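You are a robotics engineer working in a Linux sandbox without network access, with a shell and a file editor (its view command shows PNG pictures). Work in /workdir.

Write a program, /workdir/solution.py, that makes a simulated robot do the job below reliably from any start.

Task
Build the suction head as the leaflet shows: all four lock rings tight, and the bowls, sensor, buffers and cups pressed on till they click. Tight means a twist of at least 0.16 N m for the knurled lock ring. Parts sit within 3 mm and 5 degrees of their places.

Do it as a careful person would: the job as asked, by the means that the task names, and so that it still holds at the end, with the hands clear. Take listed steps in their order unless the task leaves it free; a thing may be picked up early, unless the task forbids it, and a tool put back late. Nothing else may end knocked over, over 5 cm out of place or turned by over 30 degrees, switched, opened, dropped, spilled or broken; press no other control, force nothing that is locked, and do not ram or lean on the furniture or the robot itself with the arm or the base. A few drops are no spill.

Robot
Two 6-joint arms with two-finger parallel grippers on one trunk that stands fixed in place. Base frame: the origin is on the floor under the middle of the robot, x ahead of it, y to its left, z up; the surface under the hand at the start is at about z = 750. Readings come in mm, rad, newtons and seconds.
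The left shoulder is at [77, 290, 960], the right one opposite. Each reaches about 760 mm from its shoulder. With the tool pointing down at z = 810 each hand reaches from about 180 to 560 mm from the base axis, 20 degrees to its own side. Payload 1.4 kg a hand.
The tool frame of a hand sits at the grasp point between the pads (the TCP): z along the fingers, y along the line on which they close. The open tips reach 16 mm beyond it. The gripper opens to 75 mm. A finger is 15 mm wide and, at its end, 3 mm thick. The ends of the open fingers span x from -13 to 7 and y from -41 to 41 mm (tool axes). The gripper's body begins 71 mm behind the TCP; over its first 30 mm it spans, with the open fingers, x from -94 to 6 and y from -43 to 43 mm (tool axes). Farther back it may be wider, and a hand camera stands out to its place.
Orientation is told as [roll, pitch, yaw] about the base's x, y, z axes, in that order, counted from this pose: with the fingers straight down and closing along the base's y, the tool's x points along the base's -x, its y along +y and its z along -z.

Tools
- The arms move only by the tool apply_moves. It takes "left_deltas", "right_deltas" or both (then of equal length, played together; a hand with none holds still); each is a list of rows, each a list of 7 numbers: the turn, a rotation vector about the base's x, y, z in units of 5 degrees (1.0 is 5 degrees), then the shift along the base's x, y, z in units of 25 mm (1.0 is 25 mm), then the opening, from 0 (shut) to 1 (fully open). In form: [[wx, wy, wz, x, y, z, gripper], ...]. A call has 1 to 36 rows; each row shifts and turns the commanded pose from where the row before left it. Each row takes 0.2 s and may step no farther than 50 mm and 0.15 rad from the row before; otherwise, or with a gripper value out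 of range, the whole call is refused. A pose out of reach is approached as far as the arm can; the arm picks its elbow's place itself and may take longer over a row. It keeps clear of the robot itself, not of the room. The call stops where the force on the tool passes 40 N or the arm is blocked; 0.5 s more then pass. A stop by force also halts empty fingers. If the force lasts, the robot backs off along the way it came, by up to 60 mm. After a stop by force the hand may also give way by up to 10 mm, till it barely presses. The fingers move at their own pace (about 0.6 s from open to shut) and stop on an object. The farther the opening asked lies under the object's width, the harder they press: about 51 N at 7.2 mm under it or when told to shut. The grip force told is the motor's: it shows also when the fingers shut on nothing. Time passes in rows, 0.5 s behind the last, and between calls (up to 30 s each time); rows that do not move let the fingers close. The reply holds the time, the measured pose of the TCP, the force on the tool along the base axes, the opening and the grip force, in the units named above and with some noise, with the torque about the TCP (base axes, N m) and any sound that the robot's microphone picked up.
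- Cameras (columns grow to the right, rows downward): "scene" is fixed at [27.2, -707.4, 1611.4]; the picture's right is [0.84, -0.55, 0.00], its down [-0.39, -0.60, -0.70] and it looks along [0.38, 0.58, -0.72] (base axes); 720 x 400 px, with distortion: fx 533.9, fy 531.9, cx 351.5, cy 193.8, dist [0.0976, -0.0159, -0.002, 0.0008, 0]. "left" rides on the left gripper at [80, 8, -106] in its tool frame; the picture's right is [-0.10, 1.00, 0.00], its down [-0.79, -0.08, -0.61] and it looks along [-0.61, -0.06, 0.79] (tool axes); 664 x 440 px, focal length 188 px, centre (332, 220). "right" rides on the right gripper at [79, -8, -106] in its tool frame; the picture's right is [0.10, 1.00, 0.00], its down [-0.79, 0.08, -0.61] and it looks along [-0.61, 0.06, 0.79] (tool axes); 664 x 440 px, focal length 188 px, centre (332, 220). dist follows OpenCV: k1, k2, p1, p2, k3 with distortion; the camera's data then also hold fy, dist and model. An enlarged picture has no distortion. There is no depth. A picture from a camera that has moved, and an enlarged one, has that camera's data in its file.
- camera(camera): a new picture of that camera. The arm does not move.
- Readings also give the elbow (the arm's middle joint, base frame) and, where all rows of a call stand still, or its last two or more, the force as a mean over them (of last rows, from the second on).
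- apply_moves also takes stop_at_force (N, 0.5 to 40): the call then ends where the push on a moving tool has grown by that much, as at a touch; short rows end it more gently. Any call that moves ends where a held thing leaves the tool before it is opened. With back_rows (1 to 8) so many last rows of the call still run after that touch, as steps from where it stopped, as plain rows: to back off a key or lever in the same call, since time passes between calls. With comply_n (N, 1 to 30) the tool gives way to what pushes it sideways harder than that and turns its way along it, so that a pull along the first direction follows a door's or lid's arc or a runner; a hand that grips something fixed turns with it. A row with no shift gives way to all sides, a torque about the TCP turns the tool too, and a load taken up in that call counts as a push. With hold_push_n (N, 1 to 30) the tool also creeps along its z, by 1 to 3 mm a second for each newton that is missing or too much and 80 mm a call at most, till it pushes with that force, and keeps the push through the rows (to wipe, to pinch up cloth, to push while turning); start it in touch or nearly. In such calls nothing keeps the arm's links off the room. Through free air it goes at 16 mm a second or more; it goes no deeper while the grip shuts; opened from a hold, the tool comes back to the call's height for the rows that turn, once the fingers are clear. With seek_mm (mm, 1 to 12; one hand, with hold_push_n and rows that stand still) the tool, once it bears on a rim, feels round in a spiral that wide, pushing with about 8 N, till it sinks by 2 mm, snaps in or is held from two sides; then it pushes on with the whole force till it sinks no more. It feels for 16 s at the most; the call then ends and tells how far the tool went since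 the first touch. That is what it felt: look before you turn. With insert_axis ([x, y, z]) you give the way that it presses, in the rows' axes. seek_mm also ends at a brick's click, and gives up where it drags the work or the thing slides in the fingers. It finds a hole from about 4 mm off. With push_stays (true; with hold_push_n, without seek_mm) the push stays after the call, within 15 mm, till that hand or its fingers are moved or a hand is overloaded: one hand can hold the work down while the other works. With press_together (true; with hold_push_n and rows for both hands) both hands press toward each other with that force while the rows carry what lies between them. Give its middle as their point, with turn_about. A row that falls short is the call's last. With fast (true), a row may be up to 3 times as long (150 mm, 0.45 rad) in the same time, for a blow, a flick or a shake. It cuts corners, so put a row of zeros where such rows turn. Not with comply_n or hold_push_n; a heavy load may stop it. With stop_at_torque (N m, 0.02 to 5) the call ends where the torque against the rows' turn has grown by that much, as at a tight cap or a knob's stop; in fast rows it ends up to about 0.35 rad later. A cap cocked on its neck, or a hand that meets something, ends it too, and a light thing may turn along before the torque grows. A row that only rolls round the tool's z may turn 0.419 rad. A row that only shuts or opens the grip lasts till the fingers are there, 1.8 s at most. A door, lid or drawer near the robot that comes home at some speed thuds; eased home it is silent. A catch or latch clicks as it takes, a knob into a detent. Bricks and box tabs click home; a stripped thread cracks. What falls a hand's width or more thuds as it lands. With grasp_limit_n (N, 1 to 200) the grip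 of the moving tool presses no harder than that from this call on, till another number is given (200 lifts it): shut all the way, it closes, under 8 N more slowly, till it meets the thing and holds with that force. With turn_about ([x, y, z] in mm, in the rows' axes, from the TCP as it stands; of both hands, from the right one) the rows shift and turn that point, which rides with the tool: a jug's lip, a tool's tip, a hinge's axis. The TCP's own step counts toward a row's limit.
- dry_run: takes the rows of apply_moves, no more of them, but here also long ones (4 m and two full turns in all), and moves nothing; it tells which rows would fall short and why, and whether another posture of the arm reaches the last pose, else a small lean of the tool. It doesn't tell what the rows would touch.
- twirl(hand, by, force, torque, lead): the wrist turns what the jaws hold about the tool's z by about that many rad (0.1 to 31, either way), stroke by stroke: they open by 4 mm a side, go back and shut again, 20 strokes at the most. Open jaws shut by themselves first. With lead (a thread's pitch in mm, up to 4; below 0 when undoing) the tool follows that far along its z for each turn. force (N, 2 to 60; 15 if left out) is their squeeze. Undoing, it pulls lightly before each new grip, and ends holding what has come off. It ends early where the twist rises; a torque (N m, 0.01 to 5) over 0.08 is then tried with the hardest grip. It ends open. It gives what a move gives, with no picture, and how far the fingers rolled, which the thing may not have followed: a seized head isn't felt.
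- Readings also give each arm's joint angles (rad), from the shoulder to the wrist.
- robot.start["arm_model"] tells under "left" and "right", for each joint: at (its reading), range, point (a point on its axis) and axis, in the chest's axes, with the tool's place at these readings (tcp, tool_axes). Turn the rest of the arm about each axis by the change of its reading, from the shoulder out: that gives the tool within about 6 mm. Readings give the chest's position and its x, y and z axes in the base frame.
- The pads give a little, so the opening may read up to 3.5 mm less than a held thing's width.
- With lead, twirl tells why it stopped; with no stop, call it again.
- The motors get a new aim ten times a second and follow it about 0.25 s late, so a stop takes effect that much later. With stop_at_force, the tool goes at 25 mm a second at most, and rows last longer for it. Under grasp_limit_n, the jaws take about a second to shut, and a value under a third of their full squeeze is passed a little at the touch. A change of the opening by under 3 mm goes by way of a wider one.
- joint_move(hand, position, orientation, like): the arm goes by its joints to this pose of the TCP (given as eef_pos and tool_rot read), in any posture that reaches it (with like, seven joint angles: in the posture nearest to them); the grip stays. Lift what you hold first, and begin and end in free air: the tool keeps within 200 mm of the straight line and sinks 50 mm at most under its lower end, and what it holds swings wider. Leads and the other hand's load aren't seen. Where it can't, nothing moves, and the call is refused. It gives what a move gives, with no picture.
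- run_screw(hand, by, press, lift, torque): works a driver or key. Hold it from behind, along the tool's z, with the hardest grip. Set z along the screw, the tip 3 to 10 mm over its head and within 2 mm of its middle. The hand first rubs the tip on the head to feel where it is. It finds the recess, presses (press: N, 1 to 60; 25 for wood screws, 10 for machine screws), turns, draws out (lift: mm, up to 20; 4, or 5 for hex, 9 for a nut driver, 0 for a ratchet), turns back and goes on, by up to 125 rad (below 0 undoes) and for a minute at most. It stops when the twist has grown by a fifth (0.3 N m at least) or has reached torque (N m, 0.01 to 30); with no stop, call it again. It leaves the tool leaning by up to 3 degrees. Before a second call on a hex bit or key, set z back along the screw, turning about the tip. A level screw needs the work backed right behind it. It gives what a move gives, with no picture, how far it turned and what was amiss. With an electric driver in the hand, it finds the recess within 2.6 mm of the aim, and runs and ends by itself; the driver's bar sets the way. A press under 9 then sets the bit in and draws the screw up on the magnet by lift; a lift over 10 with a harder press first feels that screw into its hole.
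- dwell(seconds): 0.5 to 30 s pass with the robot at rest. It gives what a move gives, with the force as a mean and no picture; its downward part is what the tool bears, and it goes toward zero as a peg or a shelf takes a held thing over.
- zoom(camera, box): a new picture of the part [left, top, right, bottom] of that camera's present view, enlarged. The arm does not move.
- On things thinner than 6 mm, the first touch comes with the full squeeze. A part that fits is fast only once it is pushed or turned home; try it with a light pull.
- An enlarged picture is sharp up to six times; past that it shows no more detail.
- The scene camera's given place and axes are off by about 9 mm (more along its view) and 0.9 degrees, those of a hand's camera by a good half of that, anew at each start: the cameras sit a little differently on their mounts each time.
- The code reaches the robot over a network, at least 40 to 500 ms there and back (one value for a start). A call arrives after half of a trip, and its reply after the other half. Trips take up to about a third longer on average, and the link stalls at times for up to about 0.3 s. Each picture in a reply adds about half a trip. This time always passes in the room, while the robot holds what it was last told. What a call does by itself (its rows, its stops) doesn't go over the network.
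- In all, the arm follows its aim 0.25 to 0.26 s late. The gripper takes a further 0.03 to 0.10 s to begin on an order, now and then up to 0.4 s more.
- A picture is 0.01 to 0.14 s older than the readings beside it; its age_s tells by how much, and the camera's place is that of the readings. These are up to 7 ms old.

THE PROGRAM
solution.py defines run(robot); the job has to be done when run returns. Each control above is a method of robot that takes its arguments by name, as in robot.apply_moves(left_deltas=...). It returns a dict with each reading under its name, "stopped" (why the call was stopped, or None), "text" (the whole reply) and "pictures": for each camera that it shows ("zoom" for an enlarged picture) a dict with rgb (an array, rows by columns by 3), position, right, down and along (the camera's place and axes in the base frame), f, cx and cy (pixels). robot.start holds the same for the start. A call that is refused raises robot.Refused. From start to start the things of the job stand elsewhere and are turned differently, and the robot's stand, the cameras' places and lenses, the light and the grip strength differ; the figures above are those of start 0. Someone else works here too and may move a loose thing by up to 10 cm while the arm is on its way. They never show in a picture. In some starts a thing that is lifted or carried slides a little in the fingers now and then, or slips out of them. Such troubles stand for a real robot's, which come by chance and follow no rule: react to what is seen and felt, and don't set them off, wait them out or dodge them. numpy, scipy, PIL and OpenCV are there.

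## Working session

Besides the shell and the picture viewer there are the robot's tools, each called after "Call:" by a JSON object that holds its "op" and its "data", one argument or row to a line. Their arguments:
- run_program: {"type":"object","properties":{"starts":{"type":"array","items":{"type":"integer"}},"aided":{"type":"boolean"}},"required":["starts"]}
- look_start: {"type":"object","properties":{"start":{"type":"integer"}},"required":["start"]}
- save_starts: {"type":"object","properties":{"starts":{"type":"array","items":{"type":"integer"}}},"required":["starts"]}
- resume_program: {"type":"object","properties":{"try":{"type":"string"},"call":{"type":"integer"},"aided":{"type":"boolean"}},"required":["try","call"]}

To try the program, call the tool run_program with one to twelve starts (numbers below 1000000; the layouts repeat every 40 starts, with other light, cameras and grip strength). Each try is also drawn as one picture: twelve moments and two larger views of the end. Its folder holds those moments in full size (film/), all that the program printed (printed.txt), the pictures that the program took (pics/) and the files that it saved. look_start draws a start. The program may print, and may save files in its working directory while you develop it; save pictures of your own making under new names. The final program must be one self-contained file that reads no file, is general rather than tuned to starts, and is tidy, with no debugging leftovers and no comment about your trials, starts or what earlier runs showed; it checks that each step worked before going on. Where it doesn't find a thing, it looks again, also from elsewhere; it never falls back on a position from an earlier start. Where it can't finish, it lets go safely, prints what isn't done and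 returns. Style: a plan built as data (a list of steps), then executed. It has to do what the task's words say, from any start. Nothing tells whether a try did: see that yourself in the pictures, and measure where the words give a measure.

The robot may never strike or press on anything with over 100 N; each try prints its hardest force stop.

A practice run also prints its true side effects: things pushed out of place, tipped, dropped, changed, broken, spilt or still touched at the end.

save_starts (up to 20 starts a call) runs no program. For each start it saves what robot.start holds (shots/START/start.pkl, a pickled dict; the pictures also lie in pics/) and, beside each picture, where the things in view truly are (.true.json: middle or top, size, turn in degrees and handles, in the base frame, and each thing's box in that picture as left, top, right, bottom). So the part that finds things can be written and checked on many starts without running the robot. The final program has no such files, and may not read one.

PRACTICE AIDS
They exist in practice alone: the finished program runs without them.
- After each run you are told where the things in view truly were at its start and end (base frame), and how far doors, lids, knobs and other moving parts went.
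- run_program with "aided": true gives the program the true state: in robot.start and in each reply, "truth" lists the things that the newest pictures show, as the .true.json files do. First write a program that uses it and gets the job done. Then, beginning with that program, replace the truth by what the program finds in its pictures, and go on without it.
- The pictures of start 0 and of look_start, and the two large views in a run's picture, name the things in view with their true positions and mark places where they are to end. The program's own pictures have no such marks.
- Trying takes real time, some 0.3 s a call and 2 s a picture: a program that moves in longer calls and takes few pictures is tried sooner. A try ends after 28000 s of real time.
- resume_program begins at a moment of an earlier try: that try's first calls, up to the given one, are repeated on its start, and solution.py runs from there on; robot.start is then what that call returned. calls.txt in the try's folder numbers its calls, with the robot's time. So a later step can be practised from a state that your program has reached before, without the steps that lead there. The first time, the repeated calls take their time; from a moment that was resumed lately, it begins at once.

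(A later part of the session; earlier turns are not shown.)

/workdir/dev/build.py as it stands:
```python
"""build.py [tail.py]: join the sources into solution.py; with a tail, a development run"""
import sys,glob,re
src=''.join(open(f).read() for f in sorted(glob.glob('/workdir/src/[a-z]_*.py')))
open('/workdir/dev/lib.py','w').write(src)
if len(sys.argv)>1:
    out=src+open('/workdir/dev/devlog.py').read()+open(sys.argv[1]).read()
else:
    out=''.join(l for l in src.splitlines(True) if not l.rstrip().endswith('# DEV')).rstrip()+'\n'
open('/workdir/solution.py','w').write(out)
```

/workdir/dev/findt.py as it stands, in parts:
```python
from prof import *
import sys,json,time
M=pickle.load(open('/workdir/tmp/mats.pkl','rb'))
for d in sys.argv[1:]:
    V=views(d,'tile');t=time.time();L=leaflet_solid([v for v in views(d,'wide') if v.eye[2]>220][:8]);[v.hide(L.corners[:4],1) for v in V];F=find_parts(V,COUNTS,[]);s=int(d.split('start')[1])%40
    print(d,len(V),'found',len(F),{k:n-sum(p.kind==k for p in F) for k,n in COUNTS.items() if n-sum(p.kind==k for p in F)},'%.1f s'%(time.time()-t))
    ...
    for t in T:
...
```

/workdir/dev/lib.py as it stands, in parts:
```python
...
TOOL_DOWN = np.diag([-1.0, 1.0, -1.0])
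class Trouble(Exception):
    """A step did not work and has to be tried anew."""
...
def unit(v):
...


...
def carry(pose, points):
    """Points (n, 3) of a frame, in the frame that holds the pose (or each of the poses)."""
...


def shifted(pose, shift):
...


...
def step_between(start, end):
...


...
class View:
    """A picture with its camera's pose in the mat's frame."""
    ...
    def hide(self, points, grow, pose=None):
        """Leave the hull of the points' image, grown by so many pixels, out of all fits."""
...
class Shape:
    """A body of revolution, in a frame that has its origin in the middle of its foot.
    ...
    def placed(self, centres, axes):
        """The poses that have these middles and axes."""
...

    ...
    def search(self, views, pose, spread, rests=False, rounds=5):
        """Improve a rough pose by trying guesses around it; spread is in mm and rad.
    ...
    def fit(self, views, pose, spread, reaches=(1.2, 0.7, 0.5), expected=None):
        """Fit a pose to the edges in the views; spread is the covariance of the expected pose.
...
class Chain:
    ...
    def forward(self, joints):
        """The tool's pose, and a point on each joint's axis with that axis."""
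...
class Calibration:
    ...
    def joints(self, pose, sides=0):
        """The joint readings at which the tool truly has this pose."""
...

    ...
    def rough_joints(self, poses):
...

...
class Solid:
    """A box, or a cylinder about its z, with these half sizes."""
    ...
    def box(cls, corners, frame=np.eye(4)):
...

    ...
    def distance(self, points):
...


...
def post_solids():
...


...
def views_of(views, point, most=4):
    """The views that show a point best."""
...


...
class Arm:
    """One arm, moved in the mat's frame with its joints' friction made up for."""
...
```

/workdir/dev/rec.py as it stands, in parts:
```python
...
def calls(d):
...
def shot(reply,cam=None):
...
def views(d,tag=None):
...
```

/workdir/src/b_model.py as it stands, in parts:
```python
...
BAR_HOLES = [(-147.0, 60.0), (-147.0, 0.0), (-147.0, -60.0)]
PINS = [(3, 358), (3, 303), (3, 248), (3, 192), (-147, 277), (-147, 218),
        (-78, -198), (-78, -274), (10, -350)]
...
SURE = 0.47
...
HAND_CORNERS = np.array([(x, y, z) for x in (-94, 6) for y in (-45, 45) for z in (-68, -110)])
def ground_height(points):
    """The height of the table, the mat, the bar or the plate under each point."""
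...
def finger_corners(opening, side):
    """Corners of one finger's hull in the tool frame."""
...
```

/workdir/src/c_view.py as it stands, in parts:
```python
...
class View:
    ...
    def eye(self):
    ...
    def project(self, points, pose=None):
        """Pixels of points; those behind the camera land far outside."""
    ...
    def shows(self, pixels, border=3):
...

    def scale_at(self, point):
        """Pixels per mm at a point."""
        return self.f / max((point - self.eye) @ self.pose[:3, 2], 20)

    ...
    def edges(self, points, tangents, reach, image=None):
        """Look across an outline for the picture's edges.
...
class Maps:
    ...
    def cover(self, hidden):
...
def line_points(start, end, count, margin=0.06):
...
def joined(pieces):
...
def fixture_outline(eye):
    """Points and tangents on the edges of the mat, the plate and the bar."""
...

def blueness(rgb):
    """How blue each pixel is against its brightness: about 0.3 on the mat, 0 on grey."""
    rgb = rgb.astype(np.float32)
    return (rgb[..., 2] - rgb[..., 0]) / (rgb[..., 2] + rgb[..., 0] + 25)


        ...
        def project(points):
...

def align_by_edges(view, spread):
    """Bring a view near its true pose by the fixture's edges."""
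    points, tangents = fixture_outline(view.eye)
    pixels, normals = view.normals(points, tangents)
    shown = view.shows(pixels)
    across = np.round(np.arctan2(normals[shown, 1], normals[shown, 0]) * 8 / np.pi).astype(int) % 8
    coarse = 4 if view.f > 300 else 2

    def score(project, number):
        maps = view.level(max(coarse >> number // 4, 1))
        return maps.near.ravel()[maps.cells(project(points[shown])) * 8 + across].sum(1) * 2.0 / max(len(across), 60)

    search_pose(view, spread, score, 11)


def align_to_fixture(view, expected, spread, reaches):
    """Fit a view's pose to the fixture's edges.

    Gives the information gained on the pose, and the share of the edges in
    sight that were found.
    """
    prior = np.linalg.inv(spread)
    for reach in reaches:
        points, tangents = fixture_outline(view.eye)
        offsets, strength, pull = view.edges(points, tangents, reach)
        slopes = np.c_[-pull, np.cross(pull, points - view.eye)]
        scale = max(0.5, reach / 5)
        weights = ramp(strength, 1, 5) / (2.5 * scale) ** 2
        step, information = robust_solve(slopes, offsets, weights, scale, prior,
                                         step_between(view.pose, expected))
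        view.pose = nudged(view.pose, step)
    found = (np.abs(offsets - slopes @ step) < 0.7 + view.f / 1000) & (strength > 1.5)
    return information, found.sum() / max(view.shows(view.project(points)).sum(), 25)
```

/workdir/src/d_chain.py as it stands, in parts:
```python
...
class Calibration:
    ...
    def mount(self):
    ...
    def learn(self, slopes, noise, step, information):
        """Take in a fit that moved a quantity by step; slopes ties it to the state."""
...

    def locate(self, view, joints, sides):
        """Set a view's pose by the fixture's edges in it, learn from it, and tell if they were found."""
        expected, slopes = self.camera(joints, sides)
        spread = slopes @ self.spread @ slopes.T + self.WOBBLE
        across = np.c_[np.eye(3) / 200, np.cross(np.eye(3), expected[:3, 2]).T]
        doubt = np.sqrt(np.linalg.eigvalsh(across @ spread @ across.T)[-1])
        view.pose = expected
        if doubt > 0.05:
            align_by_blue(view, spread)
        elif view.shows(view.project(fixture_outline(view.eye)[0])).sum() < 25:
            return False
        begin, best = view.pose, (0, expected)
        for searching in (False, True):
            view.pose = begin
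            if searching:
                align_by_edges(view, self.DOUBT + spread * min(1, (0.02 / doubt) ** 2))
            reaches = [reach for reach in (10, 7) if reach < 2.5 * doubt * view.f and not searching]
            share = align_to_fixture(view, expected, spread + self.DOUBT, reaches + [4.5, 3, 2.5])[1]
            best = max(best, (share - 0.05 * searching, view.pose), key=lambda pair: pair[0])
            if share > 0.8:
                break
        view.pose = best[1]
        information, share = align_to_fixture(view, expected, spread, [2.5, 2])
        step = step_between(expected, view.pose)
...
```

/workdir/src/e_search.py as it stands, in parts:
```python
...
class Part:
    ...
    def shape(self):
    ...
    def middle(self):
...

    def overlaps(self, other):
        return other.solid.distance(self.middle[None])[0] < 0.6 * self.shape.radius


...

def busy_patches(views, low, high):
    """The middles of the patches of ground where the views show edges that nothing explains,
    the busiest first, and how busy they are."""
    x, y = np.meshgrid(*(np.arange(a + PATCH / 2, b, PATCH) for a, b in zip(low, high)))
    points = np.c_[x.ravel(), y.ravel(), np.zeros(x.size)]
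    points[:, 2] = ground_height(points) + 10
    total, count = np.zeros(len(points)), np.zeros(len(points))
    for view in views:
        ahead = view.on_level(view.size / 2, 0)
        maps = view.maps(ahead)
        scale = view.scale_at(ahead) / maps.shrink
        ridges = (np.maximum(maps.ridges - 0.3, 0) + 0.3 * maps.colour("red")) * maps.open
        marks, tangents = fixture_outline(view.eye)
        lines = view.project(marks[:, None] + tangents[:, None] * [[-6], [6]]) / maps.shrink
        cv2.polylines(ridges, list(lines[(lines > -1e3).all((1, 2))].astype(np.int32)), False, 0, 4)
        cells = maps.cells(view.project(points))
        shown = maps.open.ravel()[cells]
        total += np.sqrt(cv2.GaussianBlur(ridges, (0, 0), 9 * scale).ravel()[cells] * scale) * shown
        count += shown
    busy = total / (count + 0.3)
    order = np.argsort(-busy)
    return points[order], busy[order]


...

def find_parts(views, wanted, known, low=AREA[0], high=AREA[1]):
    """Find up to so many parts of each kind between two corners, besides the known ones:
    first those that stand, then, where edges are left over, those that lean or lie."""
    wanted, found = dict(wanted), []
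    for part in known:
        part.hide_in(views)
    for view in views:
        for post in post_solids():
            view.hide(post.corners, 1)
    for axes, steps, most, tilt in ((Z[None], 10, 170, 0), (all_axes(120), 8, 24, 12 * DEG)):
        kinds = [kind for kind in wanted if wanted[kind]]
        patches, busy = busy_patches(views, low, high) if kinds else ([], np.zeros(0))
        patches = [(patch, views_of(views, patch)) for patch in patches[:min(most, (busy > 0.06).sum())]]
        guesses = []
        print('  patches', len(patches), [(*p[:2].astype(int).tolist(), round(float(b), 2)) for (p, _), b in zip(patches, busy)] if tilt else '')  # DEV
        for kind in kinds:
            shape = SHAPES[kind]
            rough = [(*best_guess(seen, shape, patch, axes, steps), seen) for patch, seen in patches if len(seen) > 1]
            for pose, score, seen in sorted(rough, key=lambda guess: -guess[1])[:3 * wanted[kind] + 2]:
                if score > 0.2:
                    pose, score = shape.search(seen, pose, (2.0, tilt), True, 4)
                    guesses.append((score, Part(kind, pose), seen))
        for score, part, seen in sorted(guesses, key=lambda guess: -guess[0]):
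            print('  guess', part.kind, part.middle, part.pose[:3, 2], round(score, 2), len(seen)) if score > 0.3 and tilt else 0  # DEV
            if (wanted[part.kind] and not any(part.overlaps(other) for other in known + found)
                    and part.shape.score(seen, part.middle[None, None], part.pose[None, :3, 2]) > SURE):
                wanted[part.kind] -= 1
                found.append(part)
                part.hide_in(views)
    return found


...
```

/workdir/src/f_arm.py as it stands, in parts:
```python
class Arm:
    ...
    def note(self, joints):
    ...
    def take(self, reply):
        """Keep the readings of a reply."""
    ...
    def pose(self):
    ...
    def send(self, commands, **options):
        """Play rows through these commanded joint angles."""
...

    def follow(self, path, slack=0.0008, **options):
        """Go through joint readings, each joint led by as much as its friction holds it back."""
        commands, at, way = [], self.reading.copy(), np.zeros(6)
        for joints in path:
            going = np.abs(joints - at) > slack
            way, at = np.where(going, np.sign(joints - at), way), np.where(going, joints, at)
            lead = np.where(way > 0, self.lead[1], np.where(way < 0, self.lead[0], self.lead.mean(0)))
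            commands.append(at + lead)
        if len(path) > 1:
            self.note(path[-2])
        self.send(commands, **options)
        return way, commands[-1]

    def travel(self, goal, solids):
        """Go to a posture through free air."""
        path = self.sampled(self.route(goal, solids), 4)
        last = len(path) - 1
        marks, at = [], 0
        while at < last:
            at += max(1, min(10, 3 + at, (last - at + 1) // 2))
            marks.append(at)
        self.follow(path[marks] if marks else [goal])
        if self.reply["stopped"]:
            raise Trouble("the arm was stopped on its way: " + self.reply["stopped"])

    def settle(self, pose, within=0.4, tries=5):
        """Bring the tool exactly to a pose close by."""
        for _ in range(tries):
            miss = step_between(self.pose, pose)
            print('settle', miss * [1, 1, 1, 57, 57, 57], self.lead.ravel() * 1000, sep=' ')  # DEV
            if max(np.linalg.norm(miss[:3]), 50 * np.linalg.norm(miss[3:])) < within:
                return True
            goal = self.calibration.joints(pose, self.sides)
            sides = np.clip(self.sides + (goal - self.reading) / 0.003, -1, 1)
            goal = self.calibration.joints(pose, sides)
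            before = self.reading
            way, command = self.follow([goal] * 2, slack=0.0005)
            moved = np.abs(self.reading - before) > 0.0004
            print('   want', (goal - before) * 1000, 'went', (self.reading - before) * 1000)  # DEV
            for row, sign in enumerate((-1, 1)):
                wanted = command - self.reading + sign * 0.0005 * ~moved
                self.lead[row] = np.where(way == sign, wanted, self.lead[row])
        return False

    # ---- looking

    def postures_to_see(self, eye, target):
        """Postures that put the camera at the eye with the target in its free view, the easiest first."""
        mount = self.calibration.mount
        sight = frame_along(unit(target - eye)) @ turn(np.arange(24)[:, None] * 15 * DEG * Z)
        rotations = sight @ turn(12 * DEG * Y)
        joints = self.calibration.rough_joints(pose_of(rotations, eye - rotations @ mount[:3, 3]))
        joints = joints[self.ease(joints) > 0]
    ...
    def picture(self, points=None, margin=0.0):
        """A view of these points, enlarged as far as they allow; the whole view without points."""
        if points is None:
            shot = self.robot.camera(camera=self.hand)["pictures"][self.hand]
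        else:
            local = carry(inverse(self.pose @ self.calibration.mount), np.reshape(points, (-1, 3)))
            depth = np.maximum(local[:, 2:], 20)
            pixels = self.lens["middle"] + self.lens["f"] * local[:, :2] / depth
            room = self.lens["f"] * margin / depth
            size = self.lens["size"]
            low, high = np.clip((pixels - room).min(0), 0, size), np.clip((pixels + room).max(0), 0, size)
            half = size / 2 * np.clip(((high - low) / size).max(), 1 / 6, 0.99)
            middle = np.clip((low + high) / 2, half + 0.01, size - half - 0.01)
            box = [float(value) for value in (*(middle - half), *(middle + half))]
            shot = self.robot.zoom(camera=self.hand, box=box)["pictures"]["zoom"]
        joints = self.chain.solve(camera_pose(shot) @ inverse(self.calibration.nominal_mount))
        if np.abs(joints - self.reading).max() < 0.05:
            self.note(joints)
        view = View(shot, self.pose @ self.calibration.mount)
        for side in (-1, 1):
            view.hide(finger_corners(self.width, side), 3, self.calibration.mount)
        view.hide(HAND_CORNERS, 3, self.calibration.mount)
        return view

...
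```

View /workdir/tmp/a.png

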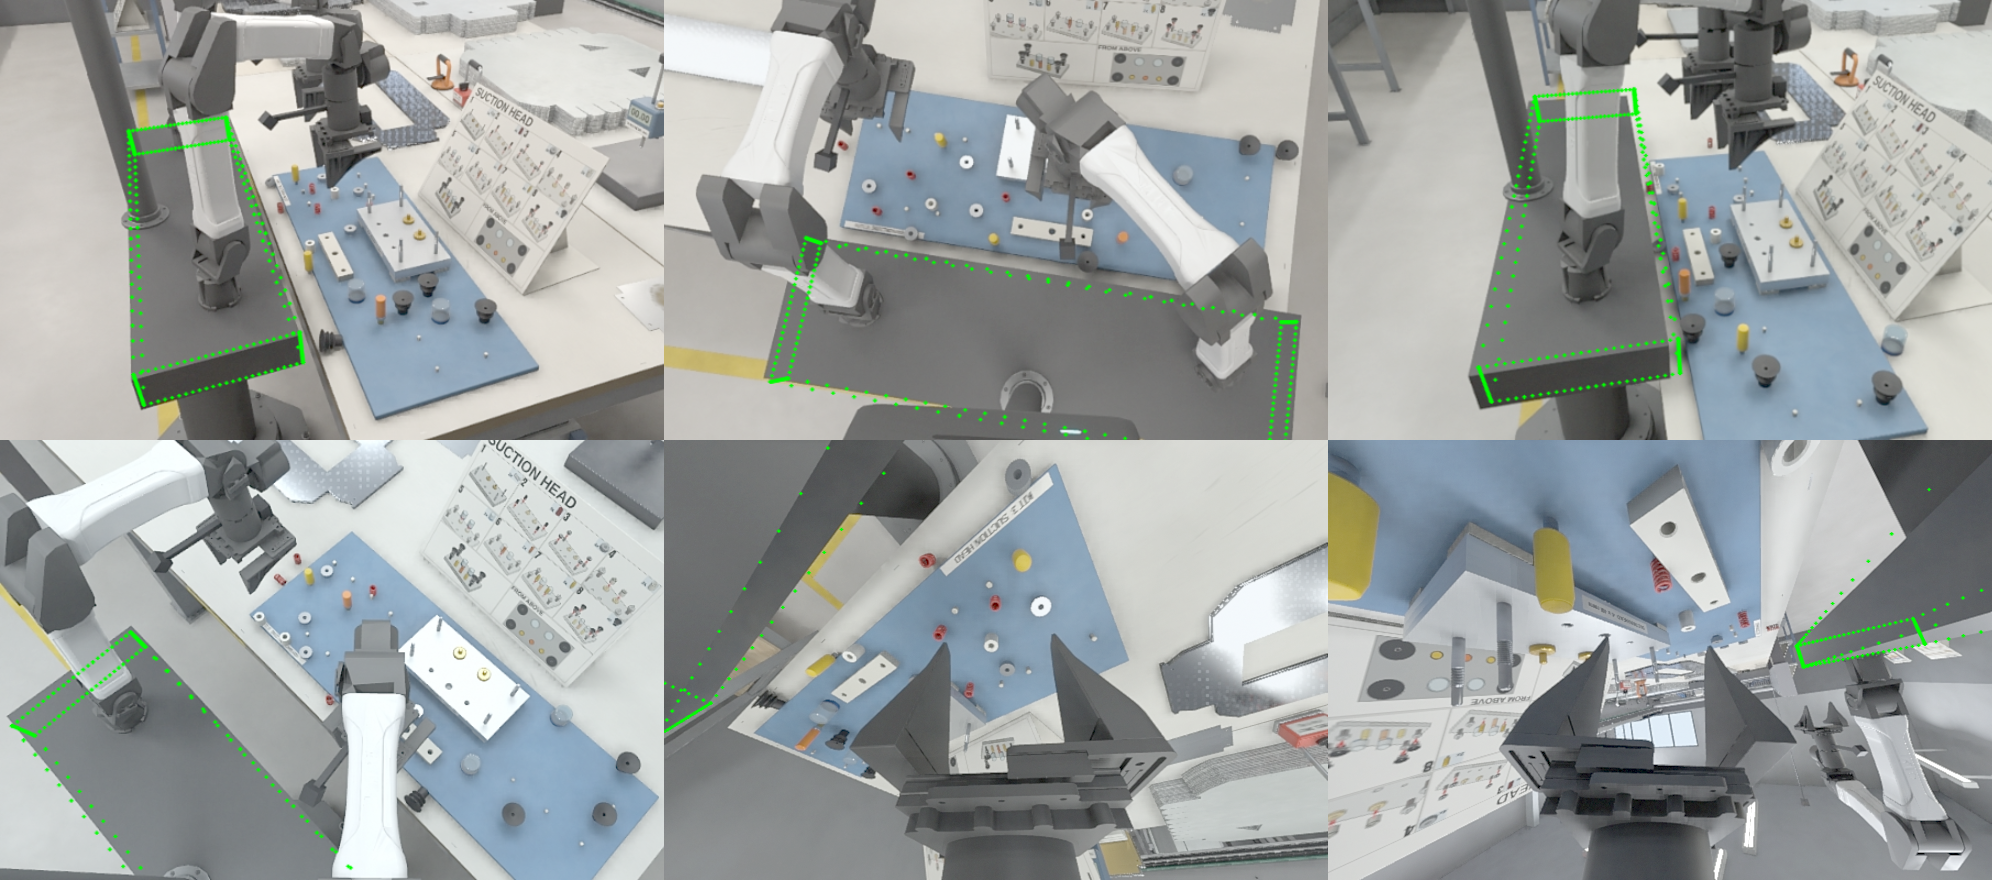

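```bash
cd /workdir && python3 - <<'EOF'
def sub(path, *pairs):
    s=open(path).read()
    for a,b in zip(pairs[::2],pairs[1::2]):
        assert s.count(a)==1,(path,a,s.count(a))
        s=s.replace(a,b)
    open(path,'w').write(s)
open('/workdir/dev/ed.py','w').write('''def sub(path, *pairs):
    path='/workdir/'+path; s=open(path).read()
    for a,b in zip(pairs[::2],pairs[1::2]):
        assert s.count(a)==1,(path,a,s.count(a))
        s=s.replace(a,b)
    open(path,'w').write(s)
def cut(path, start, end, new=''):
    path='/workdir/'+path; s=open(path).read(); assert s.count(start)==1,(start,s.count(start))
    i=s.index(start); j=s.index(end,i) if end else len(s)
    open(path,'w').write(s[:i]+new+s[j:])
''')
EOF
cd dev; python3 - <<'EOF'
from ed import *
# generic outlines
sub('src/c_view.py',
'''def align_by_edges(view, spread):
    """Bring a view near its true pose by the fixture's edges."""
    points, tangents = fixture_outline(view.eye)
''','''def align_by_edges(view, spread, points, tangents):
    """Bring a view near its true pose by the edges of an outline."""
''',
'''def align_to_fixture(view, expected, spread, reaches):
    """Fit a view's pose to the fixture's edges.
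''','''def align_to_outline(view, expected, spread, reaches, outline=fixture_outline):
    """Fit a view's pose to the edges of an outline, which is a function of the eye.
''',
'''    for reach in reaches:
        points, tangents = fixture_outline(view.eye)
''','''    for reach in reaches:
        points, tangents = outline(view.eye)
''',
'''def blueness(rgb):''','''def finger_outline(opening):
    """Points and tangents on the edges of the fingers that their camera sees, in the tool frame."""
    lines = [((8, 1.8, 12), (8.3, 5.25, -8), 10), ((9.4, 6, -15), (10, 13.9, -35), 6), ((6, 0.5, 16), (6, 2, 16), 5),
             ((2, 0, 16), (-6, 0.15, 16), 4), ((-11.9, -0.25, 8), (-37.3, 1.3, -20), 6)]
    return joined([line_points(*((np.array(end) + opening / 2 * Y) * [1, side, 1] for end in ends), count)
                   for side in (-1, 1) for *ends, count in lines])


def blueness(rgb):''',
'''    def scale_at(self, point):''','''    def uncover(self, hidden):
        """Go back to an earlier mask."""
        self.hidden = hidden.copy()
        for maps in self.levels.values():
            maps.cover(self.hidden)

    def scale_at(self, point):''')
s=open('../src/d_chain.py').read().replace('align_to_fixture','align_to_outline');open('../src/d_chain.py','w').write(s)
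sub('src/d_chain.py','''align_by_edges(view, self.DOUBT + spread * min(1, (0.02 / doubt) ** 2))''',
'''align_by_edges(view, self.DOUBT + spread * min(1, (0.02 / doubt) ** 2), *fixture_outline(view.eye))''',
'''    def locate(self, view, joints, sides):''','''    def find_fingers(self, view, opening):
        """Learn the camera's place on the hand from a view of the fingers, and tell if they were found."""
        expected, outline = self.mount, finger_outline(opening)
        spread, noise = self.spread[self.MOUNT, self.MOUNT], np.diag([0.4, 0.3, 0.5] + [0.003] * 3) ** 2
        view.pose = expected
        align_by_edges(view, spread + noise, *outline)
        information, share = align_to_outline(view, expected, spread + noise, [7, 5, 3, 3], lambda eye: outline)
        print('fingers', share, step_between(expected, view.pose) * [1, 1, 1, 57, 57, 57])  # DEV
        if share > 0.6:
            self.learn(np.eye(36)[self.MOUNT], noise, step_between(expected, view.pose), information)
        return share > 0.6

    def locate(self, view, joints, sides):''')
sub('src/b_model.py','''AREA =''','''LABEL = np.array([[-198.0, 240.0, 0.0], [-178.0, 392.0, 0.0]])
AREA =''')
EOF
python3 build.py; cat > lab.py <<'EOF'
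from rec import *
out=[]
for d,(x0,x1,y0,y1) in (('011_start11',(-210,20,170,410)),('011_start1',(-210,20,170,410)),('011_start11',(-130,100,-410,-170)),('010_start2',(-130,100,-410,-170))):
    xs=np.arange(x1,x0,-.5);ys=np.arange(y1,y0,-.5);P=np.stack(np.broadcast_arrays(xs[:,None],ys[None],0.),-1)
    V=views(d,'tile');v=max(V,key=lambda v:v.shows(v.project(P[::20,::20])).sum())
    im=cv2.remap(v.rgb,v.project(P).astype(np.float32),None,cv2.INTER_CUBIC)
    px=lambda p:np.array([(y1-p[1])*2,(x1-p[0])*2])
    for p in PINS: cv2.circle(im,px(p).astype(int).tolist(),8,(0,255,0))
    cv2.rectangle(im,px(LABEL[0]).astype(int).tolist(),px(LABEL[1]).astype(int).tolist(),(255,0,0));out.append(im)
cv2.imwrite('/workdir/tmp/a.png',np.hstack(out)[...,::-1])
for d in ('011_start1','011_start11'):
  C=calls(d);st=dict(C[0][2]);st['pictures']={c:shot(C[0][2],c) for c in st['pictures']}
  class R: start=st
  for v in views(d,'fingers'):
    if v.width>70:
        a=Arm(R,v.hand,np.eye(4));v.hidden[:]=0;a.calibration.find_fingers(v,v.width);print(a.calibration.mount[:3,3],v.mount[:3,3])
EOF
python3 lab.py
```

```text
fingers 0.7407407407407407 [ 3.27 -1.05 -1.24 -0.21 -0.09  0.22]
[  82.5     7.8  -106.88] [  82.83    8.62 -109.14]
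fingers 0.7636363636363637 [-1.06  1.08  8.21 -0.14  0.04  0.13]
[ 77.57  -5.65 -97.89] [ 77.3   -5.24 -97.2 ]
fingers 0.8363636363636363 [ 2.87  0.94 -0.2  -0.29  0.03  0.01]
[  83.51    7.61 -106.62] [  83.29    7.99 -107.61]
fingers 0.8571428571428571 [-3.1   6.41  5.66 -0.19 -0.06 -0.15]
[  78.06   -2.46 -100.49] [  79.99   -2.97 -100.41]
```

View /workdir/tmp/a.png

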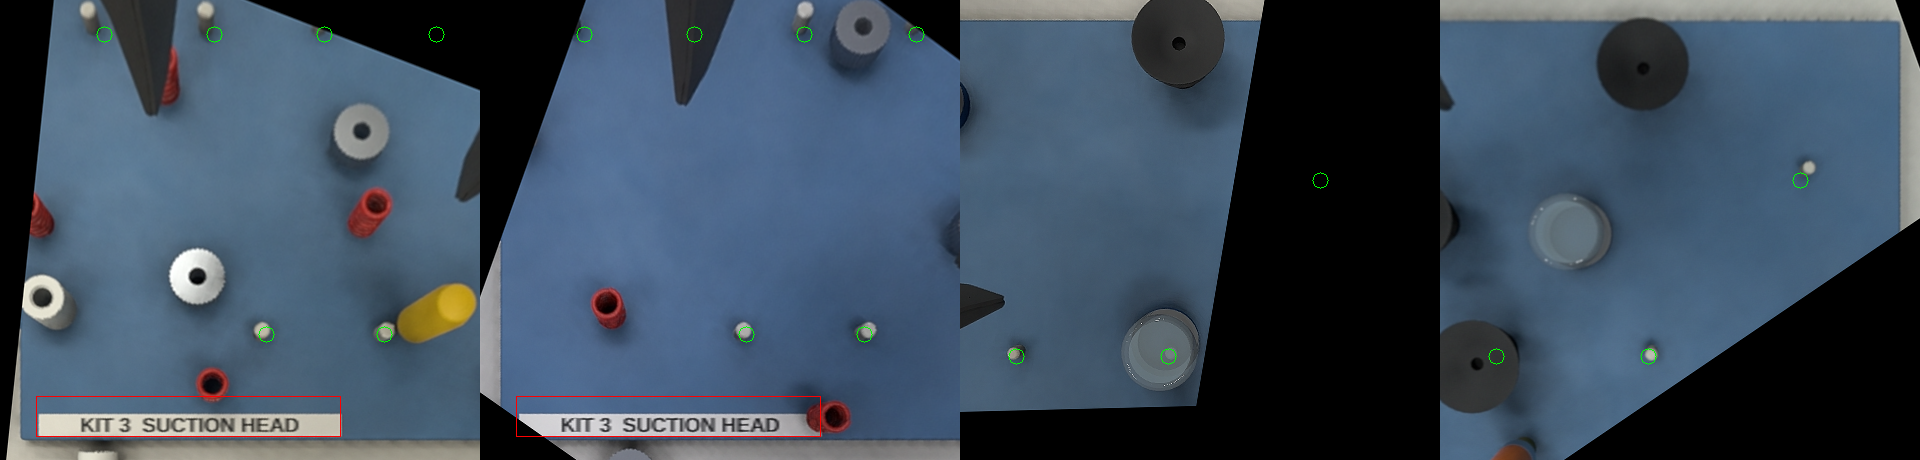

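```bash
cd /workdir/dev && cat > pins.py <<'EOF'
from rec import *
S=Shape("pale",[(3.5,0),(3.5,10.5),(2.5,12)],[(3.5,0),(3.2,11.3)])
R={}
for d in ('011_start11','011_start1','010_start2','010_start0','010_start18'):
    V=[v for v in views(d) if v.tag not in('wide','fingers') and v.located and v.f>300]
    for p in PINS+[(-147,335),(-147,160),(-78,-350),(10,-274),(10,-198)]:
        c=np.array([*p,6.]);G=views_of(V,c,4)
        if len(G)<2: continue
        P,sc=S.search(G,S.placed(c,Z),(5,0),True,6);P,_,sh=S.fit(G,P,np.diag([4,4,.01,1e-4,1e-4,1e-4])**2)
        R.setdefault(p,[]).append('%.1f,%.1f (%.2f %.2f)'%(*P[:2,3],sc,sh))
for p in R: print(p,' | '.join(R[p]))
EOF
python3 pins.py
```

```text
(3, 358) 6.0,363.4 (0.77 0.48) | 5.6,364.4 (0.77 0.49) | 5.4,363.1 (0.83 0.66) | 5.6,363.8 (0.69 0.41) | 5.2,363.7 (0.70 0.47)
(3, 303) 5.9,307.1 (0.75 0.52) | 5.2,308.2 (0.76 0.39) | 5.7,306.6 (0.82 0.49) | 5.0,307.2 (0.75 0.39) | 5.6,306.8 (0.81 0.66)
(3, 248) 5.9,253.5 (0.81 0.56) | 5.0,251.0 (0.58 0.38) | 5.2,250.6 (0.76 0.40) | 5.2,251.3 (0.73 0.42) | 5.0,250.7 (0.75 0.50)
(3, 192) 5.3,196.7 (0.73 0.34) | 5.9,195.5 (0.68 0.49) | 5.1,194.7 (0.67 0.40) | 5.5,195.5 (0.68 0.40) | 5.7,196.5 (0.74 0.58)
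(-147, 277) -146.7,280.2 (0.59 0.52) | -147.0,280.1 (0.68 0.46) | -146.8,280.3 (0.76 0.55) | -146.7,280.1 (0.75 0.41) | -146.7,279.9 (0.73 0.62)
(-147, 218) -146.9,220.3 (0.57 0.51) | -147.2,220.4 (0.67 0.46) | -146.9,220.2 (0.75 0.57) | -146.8,219.6 (0.74 0.57) | -146.7,219.8 (0.72 0.55)
(-78, -198) -75.9,-199.9 (0.43 0.29) | -75.1,-200.8 (0.58 0.39) | -79.2,-192.9 (0.15 0.18) | -75.9,-199.7 (0.52 0.28) | -76.2,-199.6 (0.68 0.25)
(-78, -274) -75.2,-276.4 (0.44 0.25) | -74.8,-275.5 (0.70 0.34) | -75.4,-276.5 (0.65 0.30) | -75.1,-275.8 (0.69 0.18) | -75.7,-276.5 (0.70 0.31)
(-147, 335) -121.4,320.7 (0.39 0.33) | -142.2,340.6 (0.25 0.43) | -153.7,328.7 (0.21 0.33) | -118.4,345.6 (0.19 0.38) | -132.1,329.6 (0.01 0.14)
(-147, 160) -168.1,155.5 (0.28 0.40) | -137.9,183.7 (0.06 0.12) | -136.7,184.1 (0.28 0.34) | -123.0,163.6 (0.13 0.25) | -167.1,165.3 (0.25 0.57)
(-78, -350) -75.8,-352.1 (0.74 0.38) | -75.2,-350.9 (0.64 0.23) | -75.8,-351.7 (0.64 0.32) | -75.7,-352.0 (0.70 0.26) | -76.0,-352.3 (0.62 0.29)
(10, -274) 1.5,-268.5 (0.26 0.40) | 14.1,-272.9 (0.01 0.07) | -2.4,-260.1 (0.14 0.14) | 2.3,-266.0 (0.32 0.30) | -26.5,-272.8 (0.14 0.14)
(10, -198) -15.3,-207.2 (0.39 0.29) | 7.8,-172.5 (0.14 0.31) | 1.0,-179.9 (0.13 0.24) | 9.7,-214.6 (0.09 0.15) | 0.7,-204.3 (0.09 0.19)
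(10, -350) 14.0,-351.9 (0.66 0.34) | 14.3,-351.7 (0.61 0.27) | 5.8,-348.3 (0.13 0.13) | 15.6,-351.0 (0.62 0.24)
```

```bash
cd /workdir/dev && python3 - <<'EOF'
from ed import *
cut('src/b_model.py','PINS = [','AREA =','''PINS = [(5.5, 363.5), (5.5, 307), (5.5, 251), (5.5, 195), (-147, 280), (-147, 220),
        (-75.5, -200), (-75.5, -276), (-75.5, -352), (14.5, -352)]
LABEL = np.array([[-198.0, 240.0, 0.0], [-187.0, 391.0, 0.0]])
''')
cut('src/f_arm.py','    def settle(self','    # ---- looking','''    def land(self, pose, start, point, within=0.7, tries=4):
        """Bring the tool to a pose from this offset, till a point of it is exact across that way.

        Slow corrections would only stick and slip, so each try is a new brisk approach in
        which every joint moves.  Gives how far the point is off across the way.
        """
        way = unit(start)
        for attempt in range(tries):
            goal = self.calibration.joints(pose, self.sides)
            back = self.calibration.joints(shifted(pose, start), self.sides) - goal
            back = np.where(back < 0, -1, 1) * np.maximum(np.abs(back), 0.011)
            goal = self.calibration.joints(pose, -np.sign(back))
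            self.follow([goal + back, goal + back, goal + back / 2, goal, goal], learn=True)
            miss = carry(self.pose, point) - carry(pose, point)
            print('  land', miss)  # DEV
            miss = np.linalg.norm(miss - way * (miss @ way))
            if miss < within * (1 + 0.25 * attempt):
                break
        return miss

    def slide(self, shift, step=6.0, **options):
        """Shift the tool along a straight line from where it is."""
        count = int(np.linalg.norm(shift) / step) + 1
        poses = shifted(self.pose, np.linspace(0, 1, count + 1)[:, None] * shift)
        path = self.calibration.rough_joints(poses)
        if np.isnan(path).any():
            raise Trouble("a place is out of reach")
        self.follow(path[1:] - path[0] + self.reading, **options)

    def grip(self, opening, **options):
        """Move the fingers alone."""
        self.opening = float(np.clip(opening, 0, self.FULL_OPENING))
        rows = [[0, 0, 0, 0, 0, 0, self.opening / self.FULL_OPENING]]
        return self.take(self.robot.apply_moves(**{self.hand + "_deltas": rows}, **options))

    def relax(self):
        """Command the arm to where it is, so that it presses on nothing."""
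        self.command = self.chain.forward(self.reading)[0]
        angles = Rotation.from_matrix(self.command[:3, :3] @ TOOL_DOWN).as_euler("xyz")
        self.take(self.robot.joint_move(hand=self.hand, position=self.command[:3, 3].tolist(),
                                        orientation=angles.tolist(), like=list(self.reply[self.hand + "_joint angles"])))

''')
sub('src/f_arm.py','''    def follow(self, path, slack=0.0008, **options):
        """Go through joint readings, each joint led by as much as its friction holds it back."""
''','''    def follow(self, path, learn=False, **options):
        """Go through joint readings, each joint led by as much as its friction holds it back.
        With learn, the path ends in free air and tells how far that is."""
''','np.abs(joints - at) > slack','np.abs(joints - at) > 0.0008',
'''        if len(path) > 1:
            self.note(path[-2])
        self.send(commands, **options)
        return way, commands[-1]
''','''        self.note(path[-1] - 0.006 * way)
        if self.send(commands, **options)["stopped"]:
            raise Trouble("the arm was stopped: " + self.reply["stopped"])
        if learn:
            short = np.clip(at - self.reading, -0.008, 0.008) * (way != 0)
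            self.lead += short * np.where(np.array([[-1], [1]]) == way, 0.45, 0.25)
''','''        self.follow(path[marks] if marks else [goal])
        if self.reply["stopped"]:
            raise Trouble("the arm was stopped on its way: " + self.reply["stopped"])
''','''        self.follow(path[marks] if marks else [goal], learn=len(marks) > 2)
''')
cut('src/f_arm.py','''        view = View(shot, self.pose @ self.calibration.mount)''',None,'''        return View(shot, self.pose @ self.calibration.mount)

    def hide_hand(self, view):
        for corners in (finger_corners(self.width, -1), finger_corners(self.width, 1), HAND_CORNERS):
            view.hide(corners, 3, self.calibration.mount)

    def find_fingers(self):
        tips = [(x, y, z) for x, z in ((7, 19), (7, -35)) for y in (-48, 48)]
        return self.calibration.find_fingers(self.picture(carry(self.pose, tips), 9), self.width)


''')
sub('src/e_search.py','''def busy_patches(views, low, high):''','''def busy_patches(views, low, high, leaflet):''',
'''    points[:, 2] = ground_height(points) + 10
''','''    points[:, 2] = ground_height(points) + 10
    points = points[leaflet.distance(points) > 6]
''','''        cells = maps.cells(view.project(points))
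        shown = maps.open.ravel()[cells]
        total''','''        sheet = view.project(leaflet.corners[:4]) / maps.shrink
        if (sheet > -1e3).all():
            cv2.fillConvexPoly(ridges, cv2.convexHull(sheet.astype(np.int32)), 0)
        cells = maps.cells(view.project(points))
        shown = maps.open.ravel()[cells]
        total''','def find_parts(views, wanted, known, low=AREA[0], high=AREA[1]):','def find_parts(views, wanted, known, leaflet, low=AREA[0], high=AREA[1]):',
'busy_patches(views, low, high) if','busy_patches(views, low, high, leaflet) if',
'for post in post_solids():','for post in post_solids() + [Solid.box(LABEL)]:',
'for patch, seen in patches if len(seen) > 1]','for patch, seen in patches if seen]',
'''                    guesses.append((score, Part(kind, pose), seen))
        for score, part, seen in sorted(guesses, key=lambda guess: -guess[0]):''','''                    doubt = 0.15 * (len(seen) < 2) + 0.05 * (tilt > 0)
                    guesses.append((score - doubt, doubt, Part(kind, pose), seen))
        for score, doubt, part, seen in sorted(guesses, key=lambda guess: -guess[0]):''',
'''                    and part.shape.score(seen, part.middle[None, None], part.pose[None, :3, 2]) > SURE):''',
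'''                    and leaflet.distance(part.hull).min() > -10 and part.score(seen) > SURE + doubt):''',
'''    def overlaps(self, other):''','''    def score(self, views):
        return self.shape.score(views, self.middle[None, None], self.pose[None, :3, 2])[0, 0]

    def overlaps(self, other):''')
sub('dev/findt.py',"[v.hide(L.corners[:4],1) for v in V];","","COUNTS,[])","COUNTS,[],L)")
EOF
python3 build.py; python3 findt.py 011_start11 010_start2 010_start18 010_start0 011_start1 | grep -v patches
```

```text
  guess bowl [ -67.69 -272.87   19.5 ] [-0.    0.07 -1.  ] 0.71 4
  guess cup [-217.94  -68.47    3.21] [-0.97  0.    0.25] 0.6 4
  guess cup [-217.9   -68.19    2.98] [-0.97  0.01  0.26] 0.59 4
  guess filter [-230.8    90.41    0.11] [-0.98 -0.    0.2 ] 0.58 3
  guess filter [-215.82  359.51   -0.26] [0.06 0.98 0.16] 0.55 3
  guess bowl [136.8  449.21  12.69] [-0.63 -0.36  0.68] 0.54 1
  guess bowl [-216.61  362.67    8.42] [-0.03  0.14 -0.99] 0.53 3
  guess bowl [ -82.98 -272.95   23.25] [-0.76  0.02 -0.65] 0.5 4
  guess bowl [104.78  -2.69  10.68] [-0.85 -0.01 -0.52] 0.48 4
  guess filter [105.92 -15.89   2.16] [0.88 0.   0.47] 0.47 4
  guess filter [-250.46  -69.32   -0.21] [-0.99  0.01  0.17] 0.46 4
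  guess filter [143.21 453.58   1.44] [-0.2   0.91  0.36] 0.45 1
  guess cup [139.59 448.51   8.47] [-0.57 -0.1   0.82] 0.34 1
  guess cup [-242.59  -69.6     7.07] [1.   0.01 0.05] 0.3 4
011_start11 16 found 19 {} 13.9 s
   air filter [-229.  368.   -3.] 90 80.52953656273779
   suction cup [-229.  -62.    3.] 75 75.77542766290408
  guess cup [-219.79 -225.31    3.72] [-0.93  0.08  0.35] 0.56 3
  guess cup [-233.59 -229.42   11.55] [ 0.04  0.32 -0.95] 0.4 2
  guess cup [-216.48 -220.34   10.76] [-1.   -0.07  0.04] 0.37 3
  guess cup [132.57 476.1    8.35] [-0.33 -0.09  0.94] 0.37 1
  guess cup [156.33 448.5    7.48] [-0.74  0.    0.67] 0.34 1
010_start2 16 found 18 {'cup': 1} 7.3 s
   knurled lock ring [-209.  375.   -2.] 26 0.0
   suction cup [ -74. -189.   18.] 0 MISSED
   suction cup [-218. -215.    3.] 75 69.29974736793208
  guess spring [-61.85 417.76  -1.83] [-0.07 -0.97  0.24] 0.67 2
  guess spring [-229.88  362.36    1.91] [-0.08  0.12 -0.99] 0.66 2
  guess cup [-221.27 -109.5     3.11] [-0.97  0.01  0.25] 0.58 4
  guess spring [-230.15  362.25    2.21] [-0.19  0.09 -0.98] 0.57 1
  guess spring [-60.5  409.8    2.67] [-0.09  0.32 -0.94] 0.5 3
  guess spring [-60.93 410.78   2.52] [-0.06  0.28 -0.96] 0.48 2
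  guess cup [-212.47  -93.7    13.55] [-0.26  0.77  0.58] 0.31 4
010_start18 16 found 19 {} 9.0 s
   coil spring [-228.61  357.24   -5.  ] 90 0.0
   coil spring [-67.63 417.89  -5.  ] 90 76.04159236349722
   suction cup [-208.14 -114.33    3.  ] 75 75.51874586735353
010_start0 16 found 19 {} 5.7 s
  guess bowl [ 139.7  -250.42    4.94] [-0.99  0.14 -0.03] 0.73 2
  guess bowl [134.52 472.42  11.46] [ 0.38  0.54 -0.75] 0.56 1
  guess bowl [145.39 453.86  12.65] [-0.4  -0.62  0.67] 0.51 1
  guess bowl [ 132.53 -250.11   10.52] [-0.23 -0.18  0.96] 0.49 2
  guess bowl [ 133.23 -243.26   11.2 ] [ 0.11 -0.77 -0.63] 0.45 2
011_start1 16 found 19 {} 7.0 s
```

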